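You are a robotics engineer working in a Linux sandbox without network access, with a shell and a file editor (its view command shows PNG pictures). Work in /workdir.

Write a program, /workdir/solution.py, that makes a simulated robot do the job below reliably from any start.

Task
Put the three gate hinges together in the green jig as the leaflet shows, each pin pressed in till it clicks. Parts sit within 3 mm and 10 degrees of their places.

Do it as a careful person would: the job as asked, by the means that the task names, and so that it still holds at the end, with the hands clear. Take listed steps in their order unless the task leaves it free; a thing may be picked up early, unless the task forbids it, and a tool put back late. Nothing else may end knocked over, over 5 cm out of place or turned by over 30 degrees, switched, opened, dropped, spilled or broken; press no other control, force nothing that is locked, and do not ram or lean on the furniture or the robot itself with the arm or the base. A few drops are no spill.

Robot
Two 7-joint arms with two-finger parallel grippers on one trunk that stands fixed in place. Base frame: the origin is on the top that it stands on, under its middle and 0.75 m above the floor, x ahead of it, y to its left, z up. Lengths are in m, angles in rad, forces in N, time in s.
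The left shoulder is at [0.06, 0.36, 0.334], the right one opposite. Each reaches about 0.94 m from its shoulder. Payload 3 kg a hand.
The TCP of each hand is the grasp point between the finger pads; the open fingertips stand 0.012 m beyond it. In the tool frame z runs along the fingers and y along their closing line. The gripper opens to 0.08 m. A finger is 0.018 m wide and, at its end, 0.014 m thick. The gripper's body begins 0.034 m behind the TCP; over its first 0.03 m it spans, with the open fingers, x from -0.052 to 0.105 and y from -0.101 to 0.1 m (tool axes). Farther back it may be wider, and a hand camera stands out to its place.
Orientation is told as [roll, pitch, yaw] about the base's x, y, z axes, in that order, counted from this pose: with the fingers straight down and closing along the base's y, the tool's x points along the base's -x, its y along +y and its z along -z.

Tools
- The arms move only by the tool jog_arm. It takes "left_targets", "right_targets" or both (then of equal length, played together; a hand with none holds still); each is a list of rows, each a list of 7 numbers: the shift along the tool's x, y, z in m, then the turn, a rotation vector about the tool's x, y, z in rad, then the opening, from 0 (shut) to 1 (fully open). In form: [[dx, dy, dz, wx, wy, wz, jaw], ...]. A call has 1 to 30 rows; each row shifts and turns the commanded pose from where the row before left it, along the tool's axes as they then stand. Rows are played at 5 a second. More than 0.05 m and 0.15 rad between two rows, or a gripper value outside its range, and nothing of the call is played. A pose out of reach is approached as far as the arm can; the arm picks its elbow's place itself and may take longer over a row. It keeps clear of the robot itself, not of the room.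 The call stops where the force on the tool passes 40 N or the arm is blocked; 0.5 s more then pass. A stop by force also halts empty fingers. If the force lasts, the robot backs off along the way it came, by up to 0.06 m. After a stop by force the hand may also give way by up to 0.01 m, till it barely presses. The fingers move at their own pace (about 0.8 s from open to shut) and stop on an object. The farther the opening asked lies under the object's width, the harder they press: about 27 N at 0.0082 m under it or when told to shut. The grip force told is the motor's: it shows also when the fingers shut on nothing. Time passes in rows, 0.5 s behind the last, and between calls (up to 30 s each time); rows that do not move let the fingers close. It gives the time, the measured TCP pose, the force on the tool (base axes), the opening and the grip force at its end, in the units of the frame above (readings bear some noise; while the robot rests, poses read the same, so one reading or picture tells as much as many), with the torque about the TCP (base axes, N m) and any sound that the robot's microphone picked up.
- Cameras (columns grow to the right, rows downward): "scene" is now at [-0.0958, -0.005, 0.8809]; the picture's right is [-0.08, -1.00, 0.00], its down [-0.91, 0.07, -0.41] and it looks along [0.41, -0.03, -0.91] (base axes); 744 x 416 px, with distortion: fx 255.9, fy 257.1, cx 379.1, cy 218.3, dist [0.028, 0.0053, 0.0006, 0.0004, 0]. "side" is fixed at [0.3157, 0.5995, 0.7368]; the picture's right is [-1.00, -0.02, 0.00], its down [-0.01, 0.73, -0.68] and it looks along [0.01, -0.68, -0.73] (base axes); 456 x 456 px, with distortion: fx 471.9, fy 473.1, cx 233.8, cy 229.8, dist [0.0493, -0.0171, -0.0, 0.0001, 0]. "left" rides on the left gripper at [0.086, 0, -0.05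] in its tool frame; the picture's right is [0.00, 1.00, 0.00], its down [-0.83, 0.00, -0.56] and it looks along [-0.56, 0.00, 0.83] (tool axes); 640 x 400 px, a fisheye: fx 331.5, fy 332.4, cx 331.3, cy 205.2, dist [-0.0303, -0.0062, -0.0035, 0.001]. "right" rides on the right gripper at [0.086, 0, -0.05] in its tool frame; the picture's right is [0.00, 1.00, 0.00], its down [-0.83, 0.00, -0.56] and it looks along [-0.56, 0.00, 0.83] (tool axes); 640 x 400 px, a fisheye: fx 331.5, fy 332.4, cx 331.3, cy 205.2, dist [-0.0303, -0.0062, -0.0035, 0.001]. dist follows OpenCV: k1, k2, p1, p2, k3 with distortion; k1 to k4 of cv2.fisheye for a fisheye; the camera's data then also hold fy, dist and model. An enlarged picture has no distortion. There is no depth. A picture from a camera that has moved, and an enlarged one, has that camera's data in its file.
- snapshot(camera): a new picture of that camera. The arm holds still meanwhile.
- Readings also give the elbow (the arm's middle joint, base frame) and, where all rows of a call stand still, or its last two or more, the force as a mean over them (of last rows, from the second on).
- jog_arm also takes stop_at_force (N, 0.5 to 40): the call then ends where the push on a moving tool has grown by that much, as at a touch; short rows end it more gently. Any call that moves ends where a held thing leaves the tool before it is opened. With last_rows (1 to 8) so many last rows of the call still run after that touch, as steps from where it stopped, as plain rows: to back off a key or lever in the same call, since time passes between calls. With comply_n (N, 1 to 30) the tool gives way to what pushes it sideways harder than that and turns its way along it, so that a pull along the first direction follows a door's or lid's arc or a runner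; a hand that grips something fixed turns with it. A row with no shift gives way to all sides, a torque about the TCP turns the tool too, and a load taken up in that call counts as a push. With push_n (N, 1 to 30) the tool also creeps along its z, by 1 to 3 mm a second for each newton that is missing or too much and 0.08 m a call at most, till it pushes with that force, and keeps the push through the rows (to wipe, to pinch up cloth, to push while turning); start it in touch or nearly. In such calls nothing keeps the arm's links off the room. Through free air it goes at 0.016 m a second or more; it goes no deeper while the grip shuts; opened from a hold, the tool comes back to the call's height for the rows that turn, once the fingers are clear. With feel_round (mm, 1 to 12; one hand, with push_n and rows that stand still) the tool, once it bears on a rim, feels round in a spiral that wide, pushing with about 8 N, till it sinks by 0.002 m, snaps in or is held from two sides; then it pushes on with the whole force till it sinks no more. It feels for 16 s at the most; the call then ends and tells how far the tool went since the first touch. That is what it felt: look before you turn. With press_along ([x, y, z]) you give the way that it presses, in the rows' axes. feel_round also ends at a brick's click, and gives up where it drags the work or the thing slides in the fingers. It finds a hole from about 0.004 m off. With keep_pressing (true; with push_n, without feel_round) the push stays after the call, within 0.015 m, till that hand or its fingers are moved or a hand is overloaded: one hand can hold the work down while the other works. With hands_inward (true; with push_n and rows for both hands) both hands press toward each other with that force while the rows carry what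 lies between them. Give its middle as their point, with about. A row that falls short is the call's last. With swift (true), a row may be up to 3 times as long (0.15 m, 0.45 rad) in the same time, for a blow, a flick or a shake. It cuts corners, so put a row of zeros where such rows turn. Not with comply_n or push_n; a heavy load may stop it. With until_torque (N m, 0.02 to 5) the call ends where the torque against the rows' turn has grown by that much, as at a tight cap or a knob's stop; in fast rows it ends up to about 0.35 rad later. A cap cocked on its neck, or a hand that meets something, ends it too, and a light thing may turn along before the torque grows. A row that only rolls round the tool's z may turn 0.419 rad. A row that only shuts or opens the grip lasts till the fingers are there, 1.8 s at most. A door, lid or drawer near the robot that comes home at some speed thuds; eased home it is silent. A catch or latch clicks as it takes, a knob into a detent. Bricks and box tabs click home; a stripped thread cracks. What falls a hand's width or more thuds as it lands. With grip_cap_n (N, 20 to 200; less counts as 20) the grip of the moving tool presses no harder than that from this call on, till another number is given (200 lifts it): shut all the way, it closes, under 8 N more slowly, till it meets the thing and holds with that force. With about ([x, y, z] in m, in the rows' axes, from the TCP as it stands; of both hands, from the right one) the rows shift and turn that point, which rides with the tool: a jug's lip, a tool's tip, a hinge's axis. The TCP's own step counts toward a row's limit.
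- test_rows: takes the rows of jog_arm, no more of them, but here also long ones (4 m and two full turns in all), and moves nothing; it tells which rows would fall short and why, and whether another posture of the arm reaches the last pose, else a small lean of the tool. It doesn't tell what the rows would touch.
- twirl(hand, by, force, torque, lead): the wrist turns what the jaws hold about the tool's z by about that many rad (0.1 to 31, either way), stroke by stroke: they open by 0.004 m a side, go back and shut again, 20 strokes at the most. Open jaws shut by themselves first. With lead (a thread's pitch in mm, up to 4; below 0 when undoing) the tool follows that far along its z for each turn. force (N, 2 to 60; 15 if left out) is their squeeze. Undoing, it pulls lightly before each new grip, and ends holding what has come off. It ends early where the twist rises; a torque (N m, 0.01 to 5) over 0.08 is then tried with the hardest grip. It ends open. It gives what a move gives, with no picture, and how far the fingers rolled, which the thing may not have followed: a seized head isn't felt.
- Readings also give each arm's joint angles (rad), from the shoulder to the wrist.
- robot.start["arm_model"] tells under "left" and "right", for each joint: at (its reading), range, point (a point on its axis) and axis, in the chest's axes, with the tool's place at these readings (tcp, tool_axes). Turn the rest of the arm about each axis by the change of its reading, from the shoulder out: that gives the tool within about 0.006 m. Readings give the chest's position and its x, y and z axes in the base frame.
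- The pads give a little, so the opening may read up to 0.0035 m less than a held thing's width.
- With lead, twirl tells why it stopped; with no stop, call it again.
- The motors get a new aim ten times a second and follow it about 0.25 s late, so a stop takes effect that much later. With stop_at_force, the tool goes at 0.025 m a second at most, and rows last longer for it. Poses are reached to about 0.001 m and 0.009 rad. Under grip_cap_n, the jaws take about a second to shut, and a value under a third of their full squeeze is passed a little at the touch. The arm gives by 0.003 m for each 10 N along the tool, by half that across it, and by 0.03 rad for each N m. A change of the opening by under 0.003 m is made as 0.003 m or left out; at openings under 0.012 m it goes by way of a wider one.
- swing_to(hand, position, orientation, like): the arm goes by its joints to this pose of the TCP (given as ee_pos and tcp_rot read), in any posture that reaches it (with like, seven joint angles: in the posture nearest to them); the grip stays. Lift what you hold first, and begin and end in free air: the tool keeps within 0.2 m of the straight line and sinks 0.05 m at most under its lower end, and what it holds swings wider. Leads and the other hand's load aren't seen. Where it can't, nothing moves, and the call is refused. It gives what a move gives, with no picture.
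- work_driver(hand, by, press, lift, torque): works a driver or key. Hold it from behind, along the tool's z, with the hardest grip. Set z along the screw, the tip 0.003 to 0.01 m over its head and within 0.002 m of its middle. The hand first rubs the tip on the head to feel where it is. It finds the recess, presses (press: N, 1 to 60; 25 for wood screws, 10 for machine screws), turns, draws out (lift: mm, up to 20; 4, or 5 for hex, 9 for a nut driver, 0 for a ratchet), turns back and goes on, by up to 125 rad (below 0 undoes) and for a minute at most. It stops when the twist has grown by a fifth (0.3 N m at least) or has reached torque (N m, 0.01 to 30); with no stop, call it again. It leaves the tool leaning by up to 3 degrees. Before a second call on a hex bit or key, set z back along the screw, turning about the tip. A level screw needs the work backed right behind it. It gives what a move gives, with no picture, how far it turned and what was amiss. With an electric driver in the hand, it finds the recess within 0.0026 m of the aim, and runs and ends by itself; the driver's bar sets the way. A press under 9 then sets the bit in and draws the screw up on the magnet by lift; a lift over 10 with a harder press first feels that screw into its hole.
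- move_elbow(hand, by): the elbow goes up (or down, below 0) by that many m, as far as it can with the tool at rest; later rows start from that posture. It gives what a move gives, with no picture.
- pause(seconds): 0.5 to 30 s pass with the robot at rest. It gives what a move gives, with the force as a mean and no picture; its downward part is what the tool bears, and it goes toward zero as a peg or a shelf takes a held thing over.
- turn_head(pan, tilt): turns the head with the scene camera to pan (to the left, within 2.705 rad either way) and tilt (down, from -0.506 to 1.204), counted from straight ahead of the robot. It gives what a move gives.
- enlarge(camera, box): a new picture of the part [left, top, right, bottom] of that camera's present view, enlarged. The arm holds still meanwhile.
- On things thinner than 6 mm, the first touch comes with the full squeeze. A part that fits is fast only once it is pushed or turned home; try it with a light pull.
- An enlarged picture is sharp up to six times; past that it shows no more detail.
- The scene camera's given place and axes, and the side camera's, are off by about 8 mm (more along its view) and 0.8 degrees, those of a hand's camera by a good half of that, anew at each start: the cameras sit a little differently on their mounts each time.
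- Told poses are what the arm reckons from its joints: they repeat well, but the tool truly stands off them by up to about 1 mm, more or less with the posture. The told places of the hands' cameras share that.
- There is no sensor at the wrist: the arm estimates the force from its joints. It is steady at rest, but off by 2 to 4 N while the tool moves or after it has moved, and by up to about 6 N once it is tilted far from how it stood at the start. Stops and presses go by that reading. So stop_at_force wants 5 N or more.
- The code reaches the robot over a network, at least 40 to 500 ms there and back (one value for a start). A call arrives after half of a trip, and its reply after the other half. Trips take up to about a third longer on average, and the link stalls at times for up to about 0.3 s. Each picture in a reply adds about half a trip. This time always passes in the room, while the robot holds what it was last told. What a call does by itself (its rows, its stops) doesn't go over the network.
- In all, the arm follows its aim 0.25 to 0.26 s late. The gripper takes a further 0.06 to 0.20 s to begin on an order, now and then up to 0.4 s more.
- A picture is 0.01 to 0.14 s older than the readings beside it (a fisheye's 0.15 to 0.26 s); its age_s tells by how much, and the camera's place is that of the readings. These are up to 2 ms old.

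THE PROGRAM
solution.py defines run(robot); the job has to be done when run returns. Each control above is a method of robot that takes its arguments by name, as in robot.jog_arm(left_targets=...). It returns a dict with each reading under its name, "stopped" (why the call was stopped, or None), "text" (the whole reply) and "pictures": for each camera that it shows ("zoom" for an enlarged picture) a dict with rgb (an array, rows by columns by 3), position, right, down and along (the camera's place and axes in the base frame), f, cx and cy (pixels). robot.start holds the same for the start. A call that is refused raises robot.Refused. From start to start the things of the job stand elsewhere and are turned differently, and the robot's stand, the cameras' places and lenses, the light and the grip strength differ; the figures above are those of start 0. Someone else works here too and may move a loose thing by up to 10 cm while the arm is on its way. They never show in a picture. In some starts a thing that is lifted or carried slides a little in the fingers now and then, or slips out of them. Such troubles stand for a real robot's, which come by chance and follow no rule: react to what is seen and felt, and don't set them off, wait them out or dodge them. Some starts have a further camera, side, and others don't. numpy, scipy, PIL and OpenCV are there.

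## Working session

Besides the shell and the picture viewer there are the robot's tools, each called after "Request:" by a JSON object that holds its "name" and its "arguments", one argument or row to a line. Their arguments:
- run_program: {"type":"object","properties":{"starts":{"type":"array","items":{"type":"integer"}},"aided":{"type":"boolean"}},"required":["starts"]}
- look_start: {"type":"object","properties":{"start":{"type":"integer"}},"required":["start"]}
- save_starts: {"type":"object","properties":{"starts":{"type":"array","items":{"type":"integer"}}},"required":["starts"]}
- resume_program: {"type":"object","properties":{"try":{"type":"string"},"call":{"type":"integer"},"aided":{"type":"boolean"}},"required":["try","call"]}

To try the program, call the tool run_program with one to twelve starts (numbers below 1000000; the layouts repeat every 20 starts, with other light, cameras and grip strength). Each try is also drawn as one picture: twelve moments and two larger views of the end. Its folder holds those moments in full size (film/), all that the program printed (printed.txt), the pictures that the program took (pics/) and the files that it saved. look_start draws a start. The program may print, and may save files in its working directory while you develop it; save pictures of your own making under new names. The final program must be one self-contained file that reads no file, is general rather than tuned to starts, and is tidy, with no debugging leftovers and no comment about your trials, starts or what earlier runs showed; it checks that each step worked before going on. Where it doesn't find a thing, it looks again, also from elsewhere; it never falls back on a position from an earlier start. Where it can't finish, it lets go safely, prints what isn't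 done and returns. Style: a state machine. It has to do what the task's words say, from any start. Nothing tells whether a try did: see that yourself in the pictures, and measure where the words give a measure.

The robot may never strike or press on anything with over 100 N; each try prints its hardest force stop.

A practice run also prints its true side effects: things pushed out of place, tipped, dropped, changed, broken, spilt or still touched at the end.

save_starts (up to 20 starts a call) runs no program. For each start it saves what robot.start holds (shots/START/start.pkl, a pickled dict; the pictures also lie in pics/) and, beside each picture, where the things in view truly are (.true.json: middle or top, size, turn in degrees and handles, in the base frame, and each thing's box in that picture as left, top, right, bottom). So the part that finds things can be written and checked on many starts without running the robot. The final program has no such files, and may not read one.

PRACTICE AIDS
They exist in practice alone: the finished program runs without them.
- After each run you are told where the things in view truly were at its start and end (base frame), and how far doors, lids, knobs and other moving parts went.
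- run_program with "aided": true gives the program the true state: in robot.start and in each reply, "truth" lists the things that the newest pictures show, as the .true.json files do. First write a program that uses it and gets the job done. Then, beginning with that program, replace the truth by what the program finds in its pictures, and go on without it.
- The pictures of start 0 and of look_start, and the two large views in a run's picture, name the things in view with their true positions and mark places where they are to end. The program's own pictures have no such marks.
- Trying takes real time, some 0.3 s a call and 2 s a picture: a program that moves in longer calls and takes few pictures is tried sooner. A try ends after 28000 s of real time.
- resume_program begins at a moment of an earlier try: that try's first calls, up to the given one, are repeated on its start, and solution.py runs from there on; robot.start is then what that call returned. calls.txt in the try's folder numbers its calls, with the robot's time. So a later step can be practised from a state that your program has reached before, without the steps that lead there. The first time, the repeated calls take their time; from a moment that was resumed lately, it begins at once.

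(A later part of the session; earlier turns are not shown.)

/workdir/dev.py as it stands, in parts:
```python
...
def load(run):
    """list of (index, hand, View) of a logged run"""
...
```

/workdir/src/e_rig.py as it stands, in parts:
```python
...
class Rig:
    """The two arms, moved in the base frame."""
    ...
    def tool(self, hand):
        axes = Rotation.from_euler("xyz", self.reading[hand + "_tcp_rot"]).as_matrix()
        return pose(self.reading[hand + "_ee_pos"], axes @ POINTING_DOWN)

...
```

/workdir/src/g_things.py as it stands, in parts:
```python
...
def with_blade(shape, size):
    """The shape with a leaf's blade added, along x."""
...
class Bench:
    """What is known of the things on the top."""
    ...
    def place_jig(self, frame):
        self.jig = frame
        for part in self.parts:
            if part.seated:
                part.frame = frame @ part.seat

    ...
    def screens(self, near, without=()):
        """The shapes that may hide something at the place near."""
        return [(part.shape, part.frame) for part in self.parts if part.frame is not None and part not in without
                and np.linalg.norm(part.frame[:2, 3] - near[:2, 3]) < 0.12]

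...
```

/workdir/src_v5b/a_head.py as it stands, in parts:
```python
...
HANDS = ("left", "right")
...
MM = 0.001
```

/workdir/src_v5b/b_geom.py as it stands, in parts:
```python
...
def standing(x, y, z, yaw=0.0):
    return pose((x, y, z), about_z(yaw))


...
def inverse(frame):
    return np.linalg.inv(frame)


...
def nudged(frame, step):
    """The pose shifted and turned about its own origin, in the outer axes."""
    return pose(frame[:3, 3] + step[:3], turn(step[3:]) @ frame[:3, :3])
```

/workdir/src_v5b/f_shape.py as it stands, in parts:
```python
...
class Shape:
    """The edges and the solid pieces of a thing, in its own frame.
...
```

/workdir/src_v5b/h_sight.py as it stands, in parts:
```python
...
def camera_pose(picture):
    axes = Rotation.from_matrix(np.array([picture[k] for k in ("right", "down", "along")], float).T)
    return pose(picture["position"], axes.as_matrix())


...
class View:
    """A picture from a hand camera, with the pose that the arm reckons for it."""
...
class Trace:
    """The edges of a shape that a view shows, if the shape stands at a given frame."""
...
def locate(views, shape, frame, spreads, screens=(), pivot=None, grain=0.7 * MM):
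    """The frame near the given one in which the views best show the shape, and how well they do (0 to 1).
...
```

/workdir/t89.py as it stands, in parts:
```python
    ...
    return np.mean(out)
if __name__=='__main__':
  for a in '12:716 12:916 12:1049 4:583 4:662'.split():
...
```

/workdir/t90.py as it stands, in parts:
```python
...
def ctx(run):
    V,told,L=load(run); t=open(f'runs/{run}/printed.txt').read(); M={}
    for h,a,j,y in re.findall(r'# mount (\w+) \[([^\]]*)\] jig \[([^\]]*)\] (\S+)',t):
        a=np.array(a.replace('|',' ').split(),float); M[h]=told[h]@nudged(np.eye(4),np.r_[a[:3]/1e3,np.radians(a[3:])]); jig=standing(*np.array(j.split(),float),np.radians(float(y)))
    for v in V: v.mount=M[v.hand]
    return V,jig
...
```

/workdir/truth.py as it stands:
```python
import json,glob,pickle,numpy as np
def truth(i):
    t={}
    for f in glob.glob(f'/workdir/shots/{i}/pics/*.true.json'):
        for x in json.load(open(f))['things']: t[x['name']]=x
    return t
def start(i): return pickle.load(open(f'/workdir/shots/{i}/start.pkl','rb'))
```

```bash
cd /workdir && cat dev.py harness.py harness2.py; ls runs | tr '\n' ' '; ls -la runs/*/log.pkl | awk '{print $5,$9}'; ls runs/026_start115 runs/026_start115/pics | head -30; df -h /workdir | tail -1
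```

```text
import glob,pickle,time
for f in sorted(glob.glob('/workdir/src/[a-i]_*.py')): exec(compile(open(f).read(),f,'exec'))
exec(open('/workdir/devlib.py').read())
from truth import truth,start
np.set_printoptions(precision=3,suppress=True,linewidth=200)
def load(run):
    """list of (index, hand, View) of a logged run"""
    L=pickle.load(open(f'/workdir/runs/{run}/log.pkl','rb'))
    class R: start=L[0][2]
    rig=Rig(R); told={h:inverse(rig.tool(h))@camera_pose(R.start['pictures'][h]) for h in HANDS}; out=[]
    for i,(n,k,r) in enumerate(L[1:],1):
        if 'left_ee_pos' in r: rig.reading=r
        if k.get('camera') in HANDS:
            h=k['camera']; p=dict(list(r['pictures'].values())[0]); p['rgb']=p['rgb'] if p['rgb'].ndim==3 else cv2.imdecode(p['rgb'],1); v=View(p,told[h],told[h],rig.opening(h)); v.hand=h; v.i=i; out.append(v)
    return out,told,L
def draw(view,items,screens=(),up=1):
    im=np.clip(view.image,0,255).astype(np.uint8).copy()
    if up!=1: im=cv2.resize(im,None,fx=up,fy=up,interpolation=cv2.INTER_CUBIC)
    for shape,frame in items:
        t=Trace(view,shape,frame,screens); loc=inverse(view.camera)@frame
        gap,clear=t.offsets(loc,.2*MM); ok=clear*np.exp(-.5*(gap/max(.6,.15*MM*t.scale))**2)
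        for p,o in zip(t.pixels(loc),ok): cv2.circle(im,tuple(int(v*16) for v in (p+.5)*up-.5),20,(0,255,255) if o>.4 else (255,0,0),-1,cv2.LINE_AA,4)
    return im
def sheet(ims,cols,size=480,out='/workdir/pics/z.png'):
    rows=(len(ims)+cols-1)//cols; W=np.zeros((rows*size,cols*size,3),np.uint8)
    for j,im in enumerate(ims):
        k=size/max(im.shape[:2]); im=cv2.resize(im,None,fx=k,fy=k,interpolation=cv2.INTER_AREA)[:size,:size]
        W[j//cols*size:j//cols*size+im.shape[0],j%cols*size:j%cols*size+im.shape[1]]=im
    cv2.imwrite(out,W[...,::-1])
def parts_of(hand,q,other):
    fr=link_frames(hand,q); P=ball_places(fr,BALL_LINK,BALLS); r=BALLS[:,3]; a,b=SELF_PAIRS
    d=np.linalg.norm(P[:,a]-P[:,b],axis=2)-r[a]-r[b]; k=np.unravel_index(d.argmin(),d.shape)
    out='self %.0f (%d-%d @%d)'%(d.min()*1e3,BALL_LINK[a[k[1]]],BALL_LINK[b[k[1]]],k[0])
    O=ball_places(link_frames(OTHER[hand],other),BALL_LINK,BALLS)[0]; d=np.linalg.norm(P[:,:,None]-O,axis=3)-r[:,None]-r; k=np.unravel_index(d.argmin(),d.shape)
    out+=' arms %.0f (%d-%d @%d)'%(d.min()*1e3,BALL_LINK[k[1]],BALL_LINK[k[2]],k[0])
    for j,bx in enumerate(FIXTURES):
        g=np.array([box_gaps(P[:,BALL_LINK==l],r[BALL_LINK==l],[bx]) for l in range(1,9)]); k=np.unravel_index(g.argmin(),g.shape); k=(k[0]+1,k[1]); out+=' fix%d %.0f (%d @%d)'%(j,g.min()*1e3,k[0],k[1])
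    out+=' joint %.2f'%joint_room(np.atleast_2d(q)).min()+' low %.0f'%(1e3*(P[:,MOVING,2]-r[MOVING]).min())
    return out
import re
def loadcal(run):
    V,told,L=load(run); txt=open(f'/workdir/runs/{run}/printed.txt').read(); M={}
    for h in HANDS:
        m=re.search(r'# mount %s \[([^\]]*)\]'%h,txt); d=np.array([float(x) for x in m.group(1).replace('|',' ').split()])
        M[h]=told[h]@nudged(np.eye(4),np.r_[d[:3]*MM,np.radians(d[3:])])
    for v in V: v.told=v.mount; v.mount=M[v.hand]
    t={}
    for n,k,r in L[:60]:
        for x in r.get('truth',[]): t.setdefault(x['name'],x)
    return V,t,L


import pickle as _pickle, time as _time
np.set_printoptions(precision=4, suppress=True, linewidth=200)
class _Spy:
    def __init__(s, robot):
        s._r = robot; s.start = robot.start; s.Refused = robot.Refused; s.log = [('start', {}, robot.start)]; s.n = 0
    def __getattr__(s, name):
        f = getattr(s._r, name)
        def g(**k):
            t = _time.time(); s.n += 1
            try: r = f(**k)
            except s.Refused as e:
                print('  [%d] %s REFUSED %s' % (s.n, name, e), {a: np.round(b, 3).tolist() for a, b in k.items() if a in ('like', 'position')}); s.log.append((name, k, {'refused': str(e), 'pictures': {}})); raise
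            rr = dict(r); rr['pictures'] = {c: {a: (b if a != 'rgb' else cv2.imencode('.png', b)[1]) for a, b in p.items() if a != 'rgb' or KEEP_RGB} for c, p in r.get('pictures', {}).items()}
            s.log.append((name, k, rr))
            if 'left_ee_pos' in r:
                h = s.h = k.get('hand') or ('left' if 'left_targets' in k else 'right' if 'right_targets' in k else s.__dict__.get('h', 'right'))
                opts = {a: b for a, b in k.items() if 'targets' not in a and a not in ('hand', 'position', 'orientation', 'like', 'press_along')}
                extra = [l.split('; the commanded pose')[0] for l in r['text'].split('\n') if not l.startswith(('left_', 'right_', 'chest', 'head', 'time_s', 'stops so far')) and 'joints allow' not in l]
                dq = ' dq %.2f' % np.abs(np.array(k['like']) - r[h + '_joint angles']).max() if 'like' in k else ''
                if VERBOSE or extra or r['stopped']:
                    print('  [%d] %.0fs %s %s %s p%s r%s F%s w%s%s %s' % (s.n, r['time_s'], name, h[0], opts or '', r[h + '_ee_pos'], r[h + '_tcp_rot'], r[h + '_force'], r[h + '_gripper_width'], dq, ' | '.join(extra)))
            return r
        return g
_run = run
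def run(robot):
    spy = _Spy(robot); t = _time.time()
    try: _run(spy)
    finally:
        _pickle.dump(spy.log, open('log.pkl', 'wb')); print('real time %.0f s' % (_time.time() - t)); print(' ' * 2500)


# ---- development spy (not part of the final program)
KEEP_RGB=True; VERBOSE=True
def mm(d): return '[%s | %s]'%(' '.join('%.1f'%(v*1000) for v in d[:3]),' '.join('%.1f'%np.degrees(v) for v in d[3:]))
import sys as _sys
_locate=locate
def locate(views,shape,frame,*a,**k):
    f,q=_locate(views,shape,frame,*a,**k); who=_sys._getframe(1).f_code.co_name
    if who not in('see_held','see_in_jig'): print('#',who,mm(difference(frame,f)),'q %.2f'%q)
    else: _Q.append(q)
    return f,q
_Q=[]
_sh=Job.see_held
def _see_held(self,*a):
    b=self.held; _Q.clear()
    try: _sh(self,*a)
    finally: print('# see_held',mm(difference(b,self.held)),'q %.2f'%max(_Q+[0]),len(_Q))
Job.see_held=_see_held
def _traced(name):
    f=getattr(Job,name)
    def g(self):
        if name=='approach': print('=====',self.part.name,np.round(self.part.frame[:3,3],4),'%.0f'%np.degrees(yaw_of(self.part.frame)))
        elif name!='next_part': print('--',name)
        return f(self)
    setattr(Job,name,g)
for _s in State:
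    if _s is not State.DONE: _traced(_s.name.lower())
_cg=Job.choose_grip
def _choose(self):
    c=_cg(self); print('# grip',gname(self),'cost %.2f slack %.0f'%(self.grip.cost+c[0].cost,c[0].slack*1e3)); return c
Job.choose_grip=_choose
_so=share_out
def share_out(parts,found):
    r=_so(parts,found)
    for p,fits in zip(parts,found): print('# found',p.name,*(('%.2f'%r[p][0],np.round(r[p][1][:3,3],4),'%.0f'%np.degrees(yaw_of(r[p][1]))) if p in r else ()),np.round(sorted(-q for q,_ in fits)[:4],2)*-1)
    return r
_nt=Bench.note
def _note(self,p,f):
    _nt(self,p,f); print("# note",p.name,None if f is None else mm(difference(self.jig@p.seat,f)),p.seated,np.round(_Q[-len(p.hang_heights()):],2))
Bench.note=_note
_lo=Job.lower
def _lower(self,*a):
    r=_lo(self,*a); print('# miss',mm(difference(self.goal,self.rig.tool(self.hand))),r); return r
Job.lower=_lower
_cal=Scout.calibrate
def _calibrate(self,h):
    _cal(self,h); d=inverse(self.eyes.told[h])@self.eyes.mount[h]; d=difference(np.eye(4),d)
    print('# mount',h,'[%s | %s]'%(' '.join('%.3f'%(v*1000) for v in d[:3]),' '.join('%.3f'%np.degrees(v) for v in d[3:])),'jig',self.bench.jig[:3,3],np.degrees(yaw_of(self.bench.jig)))
Scout.calibrate=_calibrate
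def gname(job):
    g=job.grip; t=g.tools[0]; w=job.part.frame@t; D=np.degrees
    return '%s w%.0f at%s a%.0f pick%.0f roll%.0f'%(job.hand[0],g.width*1e3,np.round(t[:3,3]*1e3).astype(int),180-D(lean_of(t)),180-D(lean_of(w)),D(np.arcsin(w[2,1])))+(' ->lean%.0f slant%.0f cam%s'%(D(lean_of(g.rests[0])),180-D(lean_of(g.rests[0]@t)),'^' if (g.rests[0]@t)[2,0]>0 else 'v') if g.rests else '')
002_start0 003_start0 004_start0 005_start0 006_start6 007_start0 008_start0 009_start0 010_start0 011_start0 012_start12 013_start7 014_start12 015_start0 015_start1 015_start2 016_start10 016_start3 016_start4 016_start5 016_start6 016_start7 016_start8 016_start9 017_start25 017_start27 017_start29 017_start31 017_start32 017_start33 017_start34 017_start35 017_start36 017_start37 017_start38 017_start39 018_start40 018_start46 018_start55 018_start59 019_start46 020_start6 021_start6 022_start1 022_start12 022_start2 022_start4 023_start63 023_start66 023_start69 023_start74 023_start75 023_start77 023_start78 023_start79 024_start63 024_start66 024_start80 024_start81 024_start82 024_start84 024_start85 024_start87 024_start88 024_start90 024_start91 024_start92 025_start101 025_start103 025_start104 025_start113 025_start116 025_start117 025_start66 025_start88 026_start106 026_start115 026_start119 026_start120 026_start123 026_start128 026_start130 026_start133 027_start1 027_start10 027_start12 027_start2 027_start4 027_start5 027_start7 027_start9 028_start1 028_start12 028_start2 028_start5 029_start12 029_start4 029_start7 029_start9 030_start3 030_start8 10729472 runs/005_start0/log.pkl
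22547459 runs/006_start6/log.pkl
7607779 runs/008_start0/log.pkl
15344725 runs/009_start0/log.pkl
21341 runs/010_start0/log.pkl
36083652 runs/011_start0/log.pkl
5959539 runs/012_start12/log.pkl
4857912 runs/013_start7/log.pkl
3385757 runs/014_start12/log.pkl
4952450 runs/027_start1/log.pkl
4919839 runs/027_start10/log.pkl
5154679 runs/027_start12/log.pkl
5150388 runs/027_start2/log.pkl
4628969 runs/027_start4/log.pkl
5172862 runs/027_start5/log.pkl
4437220 runs/027_start7/log.pkl
4427320 runs/027_start9/log.pkl
6285212 runs/028_start1/log.pkl
8193923 runs/028_start12/log.pkl
8037301 runs/028_start2/log.pkl
6842675 runs/028_start5/log.pkl
8813654 runs/029_start12/log.pkl
7302633 runs/029_start4/log.pkl
6138122 runs/029_start7/log.pkl
6926292 runs/029_start9/log.pkl
8355307 runs/030_start3/log.pkl
7503304 runs/030_start8/log.pkl
runs/026_start115:
calls.txt
film.png
printed.txt
solution.py
/dev/vda        252G  4.5G   77G   6% /ls: cannot access 'runs/026_start115/pics': No such file or directory
```

```bash
cd /workdir && cat src/h_sight.py src/e_rig.py
```

```text
# ---------------------------------------------------------------- fitting shapes to pictures

DIRECTIONS = 12


def camera_pose(picture):
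    axes = Rotation.from_matrix(np.array([picture[k] for k in ("right", "down", "along")], float).T)
    return pose(picture["position"], axes.as_matrix())


def sample(image, pixels):
    pixels = np.asarray(pixels, np.float32)
    values = cv2.remap(image, pixels[..., 0], pixels[..., 1], cv2.INTER_LINEAR, borderMode=cv2.BORDER_REPLICATE)
    return values.astype(np.float32)


def edge_maps(image):
    """For each direction of an edge's normal, how clearly each pixel shows such an edge (0 to 1)."""
    image = cv2.GaussianBlur(np.sqrt(image.astype(np.float32) + 10), (0, 0), 0.6)
    gx, gy = (cv2.Sobel(image, cv2.CV_32F, 1 - i, i, scale=1 / 8) for i in range(2))
    xx, xy, yy = (gx * gx).sum(2), (gx * gy).sum(2), (gy * gy).sum(2)
    size = np.sqrt(xx + yy) + 1e-6
    clear = size / (size + 0.08 + cv2.blur(size, (7, 7)))
    angle = np.arange(DIRECTIONS, dtype=np.float32)[:, None, None] * np.float32(np.pi / DIRECTIONS)
    along = (xx * np.cos(angle) ** 2 + xy * np.sin(2 * angle) + yy * np.sin(angle) ** 2) / size ** 2
    along *= along
    return clear * (along * along * along - 0.15)


class View:
    """A picture from a hand camera, with the pose that the arm reckons for it."""

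    def __init__(self, picture, told_mount, mount, opening):
        self.image = np.ascontiguousarray(picture["rgb"], np.uint8)
        self.tool = camera_pose(picture) @ inverse(told_mount)
        self.mount, self.opening = mount, opening
        self.focal = np.array([picture["f"], picture.get("fy", picture["f"])])
        self.centre = np.array([picture["cx"], picture["cy"]])
        self.fisheye = picture["dist"] if picture.get("model") == "fisheye" else None
        self.size = np.array(self.image.shape[1::-1])

    @property
    def camera(self):
        return self.tool @ self.mount

    def pixels(self, points):
        """Where points, given in the camera's frame, show in the picture."""
        if self.fisheye is None:
            return points[..., :2] / np.maximum(points[..., 2:], 1e-3) * self.focal + self.centre
        out = np.linalg.norm(points[..., :2], axis=-1, keepdims=True) + 1e-9
        angle = np.arctan2(out, points[..., 2:])
        bent = angle * np.polyval([*self.fisheye[::-1], 1], angle ** 2)
        return points[..., :2] * bent / out * self.focal + self.centre

    def holds(self, pixels, border=3):
        return ((pixels > border) & (pixels < self.size - 1 - border)).all(-1)


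class Trace:
    """The edges of a shape that a view shows, if the shape stands at a given frame."""

    def __init__(self, view, shape, frame, screens):
        self.view = view
        camera = view.camera
        eye = apply(inverse(frame), camera[:3, 3])
        points, ways = shape.outline(eye)
        local = inverse(camera) @ frame
        shown = np.flatnonzero(view.holds(view.pixels(apply(local, points))))
        shown = shown[~shape.hides(points[shown], eye, -0.1 * MM)]
        for other, place in [*screens, (gripper_shape(view.opening), view.tool)]:
            into = inverse(place) @ frame
            shown = shown[~other.hides(apply(into, points[shown]), apply(into, eye), 0.0)]
        self.shown, self.points, self.ways = shown, points[shown], ways[shown]
        self.scale = view.focal[0] / np.median(np.linalg.norm(points - eye, axis=1))

    def pixels(self, local):
        return self.view.pixels(apply(local, self.points))

    def normals(self, local):
        way = self.view.pixels(apply(local, self.points + 0.1 * MM * self.ways)) - self.pixels(local)
        return unit(way[:, ::-1] * (1, -1))

    def offsets(self, local, reach):
        """How far across each edge point the picture shows an edge (pixels), and how clearly."""
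        if not len(self.points):
            return np.zeros(0), np.zeros(0)
        pixels, normals = self.pixels(local), self.normals(local)
        reach = max(reach * self.scale, 0.9)
        pace = max(1.0, reach / 6)
        steps = pace * np.arange(-int(2.5 * reach / pace) - 5, int(2.5 * reach / pace) + 6)
        across = pixels[:, None] + steps[:, None] * normals[:, None]
        along = normals[:, None, ::-1] * (1, -1) * max(0.8, 0.2 * MM * self.scale)
        profile = sum(sample(self.view.image, across + k * along) for k in range(-2, 3)) / 5
        profile = gaussian_filter1d(profile, 1.0, axis=1, mode="nearest")
        slope = np.linalg.norm(np.gradient(profile, axis=1), axis=2) / np.sqrt(profile.mean(2) + 10)
        before, at, after = slope[:, :-2], slope[:, 1:-1], slope[:, 2:]
        floor = minimum_filter1d(slope, 9, axis=1)[:, 1:-1]
        rise = (at - floor) * ((at > before) & (at >= after))
        clear = rise ** 2 / (rise ** 2 + (0.1 + 0.15 * maximum_filter1d(slope, 9, axis=1)[:, 1:-1]) ** 2)
        places = steps[1:-1] + pace * np.clip((after - before) / (4 * at - 2 * before - 2 * after + 1e-9), -1, 1)
        best = np.arange(len(pixels)), (clear * np.exp(-0.5 * (places / reach) ** 2)).argmax(1)
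        return places[best], clear[best]


def settle(traces, locals_of, values, spreads, reaches=(0.8 * MM, 0.5 * MM, 0.3 * MM, 0.2 * MM)):
    """Adjust values till the traces lie on edges; locals_of(values) gives their frames in the cameras.

    Values are expected within spreads of zero. Gives them with the share of edge points that is borne out."""
    values = np.array(values, float)
    for reach in reaches:
        rows, gaps, weights, widths = [], [], [], []
        trials = [locals_of(values + step) for step in np.diag(np.full(len(values), 1e-5))]
        for i, (trace, local) in enumerate(zip(traces, locals_of(values))):
            gap, clear = trace.offsets(local, reach)
            moves = np.stack([trace.pixels(trial[i]) for trial in trials], 2) - trace.pixels(local)[..., None]
            rows.append(np.einsum("ni,nij->nj", trace.normals(local), moves) / 1e-5 / trace.scale)
            gaps.append(gap / trace.scale)
            weights.append(clear)
            widths.append(np.full(len(gap), 0.6 / trace.scale))
        rows, gaps, weights, widths = map(np.concatenate, (rows, gaps, weights, widths))
        step = np.zeros(len(values))
        for narrowing in (1.0, 0.7, 0.5, 0.5):
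            width = np.maximum(reach * narrowing, widths)
            weight = weights / (1 + ((gaps - rows @ step) / width) ** 2) ** 2 / (4 * width) ** 2
            normal = rows.T @ (weight[:, None] * rows) + np.diag(spreads ** -2.0)
            step = np.linalg.solve(normal, rows.T @ (weight * gaps) - values / spreads ** 2)
        values = values + step
    borne = weights * np.exp(-0.5 * ((gaps - rows @ step) / np.maximum(0.15 * MM, widths)) ** 2)
    return values, borne.sum() / max(len(borne), 30)


def weakest_share(views, shape, frame, screens):
    """The share of edge points that is borne out, of those that run in the direction where it is least.

    Each view may be off a little by itself."""
    angles, borne, total = np.arange(6) * np.pi / 6, 0.0, 5.0
    for view in views:
        trace, local = Trace(view, shape, frame, screens), inverse(view.camera) @ frame
        shift, _ = settle([trace], lambda values: [shifted(local, (*values, 0))], np.zeros(2), np.full(2, 0.25 * MM),
                          (0.5 * MM, 0.3 * MM, 0.2 * MM))
        local = shifted(local, (*shift, 0))
        gaps, clear = trace.offsets(local, 0.2 * MM)
        weights = (unit(trace.normals(local) @ view.camera[:2, :2].T) @ (np.cos(angles), np.sin(angles))) ** 8
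        borne += clear * np.exp(-0.5 * (gaps / max(0.6, 0.2 * MM * trace.scale)) ** 2) @ weights
        total += weights.sum(0)
    return (borne / total).min()


def likely_shifts(traces, locals_of, spreads, grain, count):
    """The few sets of values, within about twice their spreads, that best lay the traces on edges."""
    origin, random, tables = np.zeros(len(spreads)), np.random.default_rng(0), []
    trials = [locals_of(step * 0.1) for step in np.diag(spreads)]
    for i, (trace, local) in enumerate(zip(traces, locals_of(origin))):
        shrink = min(1.0, 1 / (grain * trace.scale))
        maps = edge_maps(cv2.resize(trace.view.image, None, fx=shrink, fy=shrink, interpolation=cv2.INTER_AREA))
        normals, pixels = trace.normals(local), trace.pixels(local)
        layer = np.round(np.arctan2(normals[:, 1], normals[:, 0]) * DIRECTIONS / np.pi).astype(int) % DIRECTIONS
        moves = np.stack([trace.pixels(trial[i]) - pixels for trial in trials]) * 10 * shrink
        tables.append((np.pad(maps, ((0, 0), (1, 1), (1, 1))), layer, (pixels + 0.5) * shrink + 1, moves))

    def merits(shifts):
        total = 0.0
        for maps, layer, pixels, moves in tables:
            places = (pixels + np.tensordot(shifts, moves, 1)).astype(int)
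            columns, rows = np.clip(places[..., 0], 0, maps.shape[2] - 1), np.clip(places[..., 1], 0, maps.shape[1] - 1)
            total = total + maps[layer, rows, columns].sum(1)
        return total / max(30, sum(len(table[1]) for table in tables)) - 0.004 * (shifts ** 2).sum(1)

    moves = np.concatenate([table[3] for table in tables], 1).reshape(len(spreads), -1)
    metric = moves @ moves.T / max(1, moves.shape[1] / 2)
    blur = np.linalg.cholesky(np.linalg.inv(metric + np.eye(len(spreads))))
    shifts = random.normal(size=(4000, len(spreads))) * random.uniform(0.3, 1.5, (4000, 1))
    for keep, wander in ((200, 2.0), (100, 1.0), (60, 0.5)):
        shifts = shifts[np.argsort(-merits(shifts))[:keep]]
        near = np.repeat(shifts, 10, 0)
        shifts = np.r_[shifts, near + wander * random.normal(size=near.shape) @ blur.T]
    found = []
    for shift in shifts[np.argsort(-merits(shifts))]:
        if len(found) < count and all((shift - other) @ metric @ (shift - other) > 1 for other in found):
            found.append(shift)
    return [shift * spreads for shift in found]


def locate(views, shape, frame, spreads, screens=(), pivot=None, grain=0.7 * MM):
    """The frame near the given one in which the views best show the shape, and how well they do (0 to 1).

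    spreads tell how far off it may be: three shifts along, then three turns about, the axes of the pivot."""
    spreads, pivot = np.maximum(spreads, 1e-6), pose(frame[:3, 3]) if pivot is None else pivot
    on_pivot = inverse(pivot) @ frame

    def placed(values):
        return pivot @ pose(values[:3], turn(values[3:])) @ on_pivot

    def locals_of(values):
        return [inverse(view.camera) @ placed(values) for view in views]

    def traces_at(values):
        return [Trace(view, shape, placed(values), screens) for view in views]

    origin = np.zeros(6)
    traces = traces_at(origin)
    if sum(len(trace.points) for trace in traces) < 10:
        return frame, 0.0
    fits = [settle(traces_at(values), locals_of, values, spreads)
            for values in likely_shifts(traces, locals_of, spreads, grain, 4)]
    fits.append(settle(traces, locals_of, origin, spreads))
    values, _ = max(fits, key=lambda fit: fit[1] - 0.004 * ((fit[0] / spreads) ** 2).sum())
    values, share = settle(traces_at(values), locals_of, values, spreads, (0.3 * MM, 0.2 * MM, 0.2 * MM))
    return placed(values), share


# ---------------------------------------------------------------- robot

FULL_OPENING = 0.08
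REST_POSTURES = np.array([(a, -0.45, heading - a, 2.0, 0, 1.55, 0)
                          for a, heading in ((0, 0), (.3, 0), (-.3, 0), (.6, 0), (-.6, 0), (1., 0), (-1., 0))])


class Trouble(Exception):
    """A step did not go as intended."""


class Slipped(Trouble):
    """The part is no longer between the fingers."""


class Rig:
    """The two arms, moved in the base frame."""

    def __init__(self, robot):
        self.robot, self.reading = robot, robot.start
        self.aim, self.clicked = {hand: FULL_OPENING for hand in HANDS}, False

    def call(self, tool, **arguments):
        try:
            reply = getattr(self.robot, tool)(**arguments)
        except self.robot.Refused as refusal:
            raise Trouble(f"{tool} was refused: {refusal}") from None
        if "left_ee_pos" in reply:
            self.reading = reply
        self.clicked |= any(sound in str(reply.get("heard")) for sound in ("snap", "click"))
        if "left the tool" in (reply["stopped"] or ""):
            raise Slipped("the part slipped out of the fingers")
        return reply

    def tool(self, hand):
        axes = Rotation.from_euler("xyz", self.reading[hand + "_tcp_rot"]).as_matrix()
        return pose(self.reading[hand + "_ee_pos"], axes @ POINTING_DOWN)

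    def joints(self, hand):
        return np.array(self.reading[hand + "_joint angles"])

    def opening(self, hand):
        return self.reading[hand + "_gripper_width"]

    def play(self, hand, rows, tool="jog_arm", **options):
        jaw = float(np.clip(self.aim[hand] / FULL_OPENING, 0, 1))
        return self.call(tool, **{hand + "_targets": [[*map(float, row), jaw] for row in rows]}, **options)

    def rows(self, hand, goals, strides):
        """Rows, no longer than the strides, that lead the tool straight from pose to pose."""
        tool, rows = self.tool(hand), []
        for goal, stride in zip(goals, np.broadcast_to(strides, len(goals))):
            gap = difference(tool, goal)
            count = 1 + int(max(np.linalg.norm(gap[:3]) / stride, np.linalg.norm(gap[3:]) / 0.1))
            axes = turn(np.outer(np.arange(count) / count, gap[3:])) @ tool[:3, :3]
            rows.extend(np.c_[gap[:3] @ axes, gap[3:] @ axes] / count)
            tool = goal
        return rows

    def jog(self, hand, *goals, strides=0.01, **options):
        return self.play(hand, self.rows(hand, goals, strides), **options)

    def reaches(self, hand, goal):
        return "fall short" not in self.play(hand, self.rows(hand, [goal], 0.02), "test_rows")["text"]

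    def push_down(self, hand, force):
        down = -UP @ self.tool(hand)[:3, :3]
        self.play(hand, np.zeros((8, 6)), push_n=force, press_along=down.tolist())

    def set_opening(self, hand, opening):
        """Open or shut the fingers. A stop by force halts them, so they are told again after one."""
        self.aim[hand] = opening
        for _ in range(3):
            if not self.play(hand, np.zeros((1, 6)))["stopped"]:
                return

    def swing(self, hand, joints):
        """Move the joints straight to a posture, in pieces short enough for the robot to accept.

        Gives how far the joints ended from it."""
        way = np.linspace(self.joints(hand), joints, 25)
        tools = link_frames(hand, way)[:, 8]
        done, end = 0, len(way) - 1
        while done < end:
            places = tools[done:end + 1, :3, 3]
            stray = np.linalg.norm(places - np.linspace(places[0], places[-1], len(places)), axis=1).max()
            if stray > 0.15 or places[:, 2].min() < places[[0, -1], 2].min() - 0.035:
                end -= 1
                continue
            angles = Rotation.from_matrix(tools[end, :3, :3] @ POINTING_DOWN).as_euler("xyz")
            try:
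                reply = self.call("swing_to", hand=hand, position=tools[end, :3, 3].tolist(),
                                  orientation=angles.tolist(), like=way[end].tolist())
            except Trouble as trouble:
                if isinstance(trouble, Slipped) or end == done + 1 or np.abs(way[end] - way[done]).max() < 0.25:
                    raise
                end = done + max(1, (end - done) // 3)
                continue
            if reply["stopped"]:
                raise Trouble(reply["stopped"])
            done, end = end, len(way) - 1
        return np.abs(self.joints(hand) - joints).max()
```

```bash
cd /workdir && for r in runs/027* runs/028* runs/029* runs/030*; do echo $r $(ls $r/pics 2>/dev/null | wc -l) $(grep -E 'All three|Not in place' $r/printed.txt | cut -c1-60); done; ls runs/030_start3/pics | tail -8; cat lk.py; cat looks.py | head -30
```

```text
runs/027_start1 500 Not in place: medium lower leaf, medium pin, large pin, medi
runs/027_start10 424 Not in place: small pin, small washer, medium washer, small
runs/027_start12 586 Not in place: medium lower leaf, small pin, medium pin, smal
runs/027_start2 548 Not in place: large lower leaf, small pin, large pin, small
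runs/027_start4 502 Not in place: large lower leaf, small pin, large pin, small
runs/027_start5 586 Not in place: small lower leaf, small pin, medium pin, small
runs/027_start7 510 Not in place: small lower leaf, small pin, small washer, med
runs/027_start9 522 Not in place: medium lower leaf, large lower leaf, small pin
runs/028_start1 474 All three hinges are together.
runs/028_start12 602 Not in place: medium lower leaf, medium pin, large pin, medi
runs/028_start2 600 Not in place: medium lower leaf, large lower leaf, medium pi
runs/028_start5 506 All three hinges are together.
runs/029_start12 910 Not in place: large pin, large washer, large upper leaf
runs/029_start4 584 All three hinges are together.
runs/029_start7 420 All three hinges are together.
runs/029_start9 604 Not in place: small upper leaf
runs/030_start3 756 All three hinges are together.
runs/030_start8 632 All three hinges are together.
976_zoom.json
976_zoom.png
988_zoom.json
988_zoom.png
993_zoom.json
993_zoom.png
997_zoom.json
997_zoom.png
import sys
from looks import *
ims=[]
for a in sys.argv[1:]:
    r,n=a.split(':'); r=r.split('.'); d=look('runs/0%s_start%s/look%04d.pkl'%(r[0],r[1],int(n))); p=d['part']; fr=d['fit'][1]
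    print(a,d['true'])
    vs=[draw(v,[(p.looks(fr),fr)],d['bench'].screens(fr,[p])) for v in d['views']]; ims+=vs+[0*vs[0]]*(3-len(vs))
sheet(ims,3,480)
from drops import *
def lfiles(pat='028_*'): return sorted(glob.glob(f'/workdir/runs/{pat}/look*.pkl'))
def look(f,pics=True):
    d=pickle.load(open(f,'rb')); b=Bench(); b.jig,b.leaflet,b.surveyed=d['jig'],d['leaflet'],True
    for p,(fr,h,s) in zip(b.parts,d['parts']): p.frame,p.home,p.seated=fr,h,s
    d['bench'],d['part']=b,b.parts[d['index']]; d['name']=f.split('runs/0')[1].replace('_start','.').replace('/look0',':').replace('/look',':')[:-4]
    d['part'].lost_at=d['lost']
    if pics: d['views']=[unpack(v) for v in d['views']]
    d['err']=np.linalg.norm(apply(d['fit'][1],d['part'].middle)-d['true']['centre']) if d['true'] else 9
    return d
```

```bash
cd /workdir && python3 - <<'E'
import pickle,json
L=pickle.load(open('runs/030_start3/log.pkl','rb'))
print(len(L),[(i,n,k.get('camera')) for i,(n,k,r) in enumerate(L) if r['pictures'] and n in('enlarge',)][-6:])
print([(i,list(r['pictures'].values())[0]['f']) for i,(n,k,r) in enumerate(L) if n in('enlarge',)][-3:])
for n in (988,993,997): print(json.load(open(f'runs/030_start3/pics/{n}_zoom.json')))
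E
ls runs/030_start3/pics | sort -n | tail -8; grep -n -A40 -- '-- inspect' runs/029_start4/printed.txt | cut -c1-150 | head -30; ls runs/0{15,16,17,18,19,2[0-5]}*/pics 2>/dev/null | wc -l
```

```text
1399 [(1384, 'enlarge', 'left'), (1385, 'enlarge', 'left'), (1390, 'enlarge', 'left'), (1394, 'enlarge', 'left'), (1395, 'enlarge', 'left'), (1396, 'enlarge', 'left')]
[(1394, 1188.8), (1395, 1338.8), (1396, 1351.4)]
{'position': [0.353, 0.1754, 0.2702], 'right': [-0.3102, 0.9507, -0.0019], 'down': [0.9372, 0.3062, 0.1671], 'along': [0.1594, 0.05, -0.9859], 'f': 800.3, 'cx': 610.5, 'cy': 596.0, 'age_s': 0.215}
{'position': [0.3531, 0.0161, 0.2701], 'right': [0.0186, 0.9998, 0.0008], 'down': [0.986, -0.0186, 0.1659], 'along': [0.1659, -0.0023, -0.9862], 'f': 787.9, 'cx': 34.3, 'cy': 495.3, 'age_s': 0.219}
{'position': [0.2928, 0.0954, 0.2701], 'right': [-0.2943, 0.9557, -0.0037], 'down': [0.9419, 0.2907, 0.1683], 'along': [0.1619, 0.046, -0.9858], 'f': 961.4, 'cx': 397.2, 'cy': 282.9, 'age_s': 0.222}
1458_zoom.json
1458_zoom.png
1462_zoom.json
1462_zoom.png
1463_zoom.json
1463_zoom.png
1464_zoom.json
1464_zoom.png
1153:-- inspect
1154-  [1156] 1827s swing_to l  p[0.322, -0.0624, 0.2806] r[0.005, 0.429, -0.3] F[0.0, 0.0, 2.4] w0.0368 dq 0.05 
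1155-  [1158] 1828s pause l {'seconds': 0.5} p[0.3221, -0.0625, 0.2806] r[0.004, 0.429, -0.302] F[0.1, 0.1, 2.4] w0.0368 
1156-# see_socket [0.1 0.8 -0.1 | -0.0 0.0 -0.0] q 0.59
1157-# note small upper leaf [0.8 -0.0 -0.5 | 0.7 0.9 0.5] True [0.6  0.53 0.43 0.33]
1158-# see_socket [-0.0 0.6 -0.3 | 0.0 0.0 -0.1] q 0.63
1159-# note medium upper leaf [0.2 -0.9 0.5 | 1.1 0.9 -0.1] True [0.79 0.7  0.57 0.55]
1160-# see_socket [-0.0 0.6 0.0 | 0.0 -0.0 -0.1] q 0.56
1161-# note large upper leaf [0.1 -0.5 -0.4 | 1.0 0.2 0.5] True [0.57 0.48 0.27 0.2 ]
1162--- park
1163-  [1162] 1831s swing_to l  p[0.4289, 0.072, 0.4918] r[-0.274, 0.171, -0.346] F[-0.7, -0.6, 0.7] w0.0368 dq 0.03 
1164-  [1163] 1833s swing_to l  p[0.4755, 0.3593, 0.5413] r[0.002, -0.044, -0.005] F[-2.0, -0.6, 0.2] w0.0368 dq 0.00 
1165-All three hinges are together.
1166-real time 2515 s
1167-                                                                                                                                                 
0
```

```bash
cd /workdir && cat src/i_pilot.py | sed -n 1,60p; cat > t91.py <<'E'
import sys,re,json
from dev import *
def ctx(run):
    L=pickle.load(open(f'runs/{run}/log.pkl','rb')); t=open(f'runs/{run}/printed.txt').read()
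    class R: start=L[0][2]
    rig=Rig(R); told={h:inverse(rig.tool(h))@camera_pose(R.start['pictures'][h]) for h in HANDS}; M={}
    for h,a,j,y in re.findall(r'# mount (\w+) \[([^\]]*)\] jig \[([^\]]*)\] (\S+)',t):
        a=np.array(a.replace('|',' ').split(),float); M[h]=told[h]@nudged(np.eye(4),np.r_[a[:3]/1e3,np.radians(a[3:])]); jig=standing(*np.array(j.split(),float),np.radians(float(y)))
    files={}
    for f in glob.glob(f'runs/{run}/pics/*.json'):
        d=json.load(open(f))
        if isinstance(d,dict) and 'f' in d: files[(round(d['f'],1),round(d['cx'],1),round(d['cy'],1),*np.round(d['position'],3))]=f[:-4]+'png'
    def view(i):
        n,k,r=L[i]; h=k['camera']; p=dict(list(r['pictures'].values())[0]); key=(round(p['f'],1),round(p['cx'],1),round(p['cy'],1),*np.round(p['position'],3))
        key=min(files,key=lambda q:np.abs(np.subtract(q,key)*(1,1,1,1e3,1e3,1e3)).sum())
        p['rgb']=cv2.imread(files[key])[...,::-1]
        rd=next(r for n,k,r in L[i::-1] if 'left_ee_pos' in r); v=View(p,told[h],M[h],rd[h+'_gripper_width']); v.hand=h; v.i=i; return v
    return L,t,jig,view
def events(run):
    L,t,jig,view=ctx(run); B=Bench(); B.place_jig(jig); P={p.name:p for p in B.parts}; last=0; prev=''
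    for line in t.split('\n'):
        m=re.match(r'  \[(\d+)\]',line)
        if m: last=int(m.group(1))
        m=re.match(r'# note (\w+ \w+(?: leaf)?) \[.*\] (True|False)',line)
        if m:
            p=P[m.group(1)]
            if prev.startswith('# see_socket'):
                last=next(i for i in range(last+1,len(L)) if L[i][0]=='enlarge')
                yield B,p,view(last),line
            p.seated=m.group(2)=='True'; p.frame=jig@p.seat if p.seated else None
        prev=line
if __name__=='__main__':
  for run in sys.argv[1:]:
    out=[]
    for B,p,v,line in events(run):
        if not p.reach: continue
        jig,s=locate([v],B.jig_shape,B.jig,(1.5*MM,1.5*MM,.7*MM,.003,.003,.005),B.screens(B.jig@p.seat)); seat=jig@p.seat; scr=[(B.jig_shape,jig),*B.screens(seat,[p])]
        f,q=locate([v],p.shape,seat,(MM,MM,1.5*MM,.02,.02,.04),scr); bl=with_blade(Shape(),p.size); sp=(.2*MM,)*3+(.003,.003,.02)
        n=len(Trace(v,bl,f,scr+[(p.core,f)]).points)
        out.append('%s%s@%d %.2f b%.2f n%d (%s)'%(p.name[0],p.kind[0],v.i,q,locate([v],bl,f,sp,scr+[(p.core,f)])[1],n,' '.join('%.0f'%(100*locate([v],bl,f@standing(0,0,0,a),sp,scr+[(p.core,f)])[1]) for a in(-.6,-.25,.25,.6))))
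    print(run,*out,sep=' | ',flush=True)
E
R=$(cd runs; ls -d 028* 029* 030*); export OMP_NUM_THREADS=1; echo $R | xargs -n5 -P2 python3 t91.py
```

```text
# ---------------------------------------------------------------- choosing postures and ways

Stance = namedtuple("Stance", "cost slack hand joints park tool")
LEAST_SLACK = -0.002


def stances(hand, now, tools, lift, boxes, opening):
    """Postures lift above any of the tool poses, from which the hand can go straight down to it; best first.

    now holds the present joint angles of both arms. The other arm is parked elsewhere where that helps."""
    frames, on_hand = link_frames(hand, now[hand]), BALL_LINK >= 7
    body = apply(inverse(frames[0, 8]), ball_places(frames, BALL_LINK[on_hand], BALLS[on_hand])[0])
    gaps = box_gaps(np.array([apply(tool, body) for tool in tools]), BALLS[on_hand, 3], FIXTURES + boxes)
    found = [postures(hand, tool, 90) if gap > GAP_THINGS + LEAST_SLACK else np.zeros((0, 7)) for tool, gap in zip(tools, gaps)]
    goals, joints = np.repeat(tools, [len(rows) for rows in found], 0), np.concatenate(found)
    usable = (joint_room(joints) > GAP_JOINT) & (np.abs(joints[:, 0]) < 2.2)
    goals, joints, result = goals[usable], joints[usable], []
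    effort = 0.02 * np.abs(joints - now[hand]).sum(1) + 0.12 * joints[:, 4] ** 2 + 2 * np.maximum(0, joints[:, 3] - 2.8)

    def cramp(slack):
        return 100 * np.maximum(0, 0.015 - slack) + 200 * np.maximum(0, 0.006 - slack)

    for index, park in enumerate([now[OTHER[hand]], *REST_POSTURES] if len(joints) else []):
        space = Space(hand, park, boxes, finger_balls(opening))
        slack = space.slack(joints)
        best = np.argsort(effort + cramp(slack))[:30]
        best = best[slack[best] > LEAST_SLACK]
        if len(best):
            tracks = glide(hand, joints[best], pose(lift * UP) @ goals[best])
            slack = space.slack(tracks.reshape(-1, 7)).reshape(len(best), -1).min(1)
            haste = np.abs(np.diff(tracks, axis=1)).max((1, 2))
            costs = effort[best] + cramp(slack) + 3 * haste + 0.2 * (index > 0)
            result += [Stance(cost, room, hand, track[-1], park, goal)
                       for cost, room, track, goal, pace in zip(costs, slack, tracks, goals[best], haste)
                       if room > LEAST_SLACK and pace < 0.25]
        if any(stance.slack > 0.013 for stance in result):
            break
        if index == 0 and Space(hand, None, boxes, space.extra).slack(joints).max() < max(
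                [LEAST_SLACK] + [stance.slack + 0.002 for stance in result]):
            break
    return sorted(result, key=lambda stance: stance.cost)


class Pilot:
    """Brings a hand from one place of work to the next."""

    def __init__(self, rig, bench):
        self.rig, self.bench = rig, bench
        self.load = {hand: np.zeros((0, 4)) for hand in HANDS}

    def stances(self, hand, tools, lift=0.0, without=(), opening=FULL_OPENING):
        now = {each: self.rig.joints(each) for each in HANDS}
        return stances(hand, now, tools, lift, self.bench.boxes(without), opening)

    def travel(self, hand, joints):
        """Swing an arm to a posture, round the things and the other arm."""
        extra = np.r_[finger_balls(self.rig.opening(hand)), self.load[hand]]
        for _ in range(3):
029_start4 | sl@116 0.70 b0.70 n72 (14 20 19 16) | ml@143 0.73 b0.82 n80 (13 18 20 11) | ll@228 0.58 b0.61 n72 (12 19 14 11) | su@1077 0.68 b0.63 n74 (9 14 10 8) | mu@1133 0.60 b0.56 n88 (8 13 10 9) | lu@1155 0.54 b0.39 n72 (12 10 10 5) | su@1159 0.60 b0.68 n72 (4 7 5 12) | mu@1160 0.78 b0.81 n71 (13 11 11 10) | lu@1161 0.57 b0.66 n72 (4 4 9 6)
028_start1 | sl@145 0.68 b0.70 n81 (9 12 19 13) | ml@199 0.73 b0.78 n87 (9 13 14 13) | ll@221 0.61 b0.68 n87 (9 14 15 11) | su@705 0.72 b0.77 n88 (12 16 7 12) | mu@727 0.70 b0.71 n88 (10 19 12 14) | lu@749 0.43 b0.59 n88 (10 11 11 7) | su@753 0.65 b0.71 n72 (13 6 11 9) | mu@754 0.73 b0.66 n51 (13 14 9 11) | lu@755 0.47 b0.68 n72 (7 7 8 9) | mu@789 0.58 b0.66 n88 (13 15 14 16) | su@793 0.55 b0.63 n72 (10 7 11 10) | mu@794 0.69 b0.63 n50 (11 14 10 9) | su@849 0.56 b0.64 n72 (8 7 9 10) | mu@850 0.64 b0.62 n71 (9 12 7 11)
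029_start7 | sl@215 0.68 b0.67 n73 (9 11 13 11) | ml@299 0.73 b0.78 n87 (6 8 12 9) | ll@323 0.59 b0.57 n72 (8 10 11 7) | su@622 0.73 b0.82 n88 (14 17 16 11) | mu@645 0.63 b0.67 n88 (18 19 16 16) | lu@803 0.62 b0.65 n88 (14 16 16 11) | su@807 0.58 b0.64 n72 (14 10 14 17) | mu@808 0.64 b0.67 n72 (13 19 13 14) | lu@809 0.65 b0.71 n72 (9 13 10 9)
028_start12 | sl@178 0.60 b0.60 n87 (8 12 11 7) | ll@590 0.66 b0.74 n87 (10 9 10 6) | su@1363 0.63 b0.60 n88 (8 11 13 9) | su@1367 0.66 b0.63 n72 (7 8 8 9) | ll@1368 0.66 b0.50 n66 (7 7 13 8)
028_start2 | sl@117 0.67 b0.72 n80 (25 28 25 17) | su@1332 0.65 b0.66 n88 (19 19 24 21) | su@1336 0.64 b0.60 n72 (16 16 17 14)
029_start9 | sl@117 0.67 b0.71 n86 (5 12 16 7) | ml@140 0.67 b0.73 n81 (4 6 13 8) | ll@338 0.60 b0.57 n87 (8 11 10 5) | mu@668 0.68 b0.60 n88 (17 22 20 16) | lu@1058 0.56 b0.57 n88 (14 9 12 6) | mu@1063 0.54 b0.55 n53 (12 7 10 13) | lu@1064 0.62 b0.64 n72 (6 9 6 3)
028_start5 | sl@115 0.60 b0.58 n72 (7 11 12 6) | ml@248 0.71 b0.74 n87 (12 14 17 10) | ll@272 0.52 b0.49 n72 (5 10 11 6) | su@662 0.67 b0.72 n88 (20 22 13 17) | mu@981 0.59 b0.50 n88 (12 16 12 7) | lu@1003 0.58 b0.58 n88 (14 15 13 11) | su@1007 0.56 b0.62 n72 (12 8 13 10) | mu@1008 0.61 b0.60 n72 (13 17 11 11) | lu@1009 0.62 b0.64 n72 (8 11 10 10)
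030_start3 | sl@119 0.65 b0.65 n87 (25 26 24 26) | ml@188 0.69 b0.73 n81 (13 16 10 11) | ll@223 0.55 b0.61 n87 (7 15 10 7) | su@789 0.63 b0.55 n88 (23 25 23 23) | mu@849 0.64 b0.62 n88 (20 24 22 25) | lu@1390 0.56 b0.61 n88 (20 23 22 11) | su@1394 0.46 b0.62 n72 (13 13 17 15) | mu@1395 0.44 b0.14 n72 (59 16 20 20) | lu@1396 0.62 b0.63 n72 (13 14 19 18)
029_start12 | sl@228 0.60 b0.61 n87 (9 12 11 7) | ml@252 0.71 b0.78 n87 (8 14 14 10) | ll@335 0.65 b0.77 n87 (7 11 11 9) | su@1476 0.66 b0.63 n88 (9 10 9 12) | mu@1591 0.55 b0.45 n88 (7 18 20 7) | su@1597 0.69 b0.66 n72 (7 6 5 10) | mu@1598 0.74 b0.80 n72 (10 14 9 16) | ll@1599 0.71 b0.53 n66 (9 6 11 9)
030_start8 | sl@116 0.68 b0.71 n87 (21 25 25 17) | ml@184 0.66 b0.63 n87 (8 14 10 6) | ll@275 0.63 b0.58 n73 (7 13 12 9) | su@1077 0.62 b0.64 n88 (21 23 20 24) | mu@1135 0.69 b0.66 n88 (20 17 21 20) | lu@1173 0.58 b0.61 n88 (16 13 17 14) | su@1177 0.59 b0.66 n72 (17 16 16 19) | mu@1178 0.63 b0.63 n72 (16 13 16 13) | lu@1179 0.55 b0.69 n72 (11 12 14 16)
```

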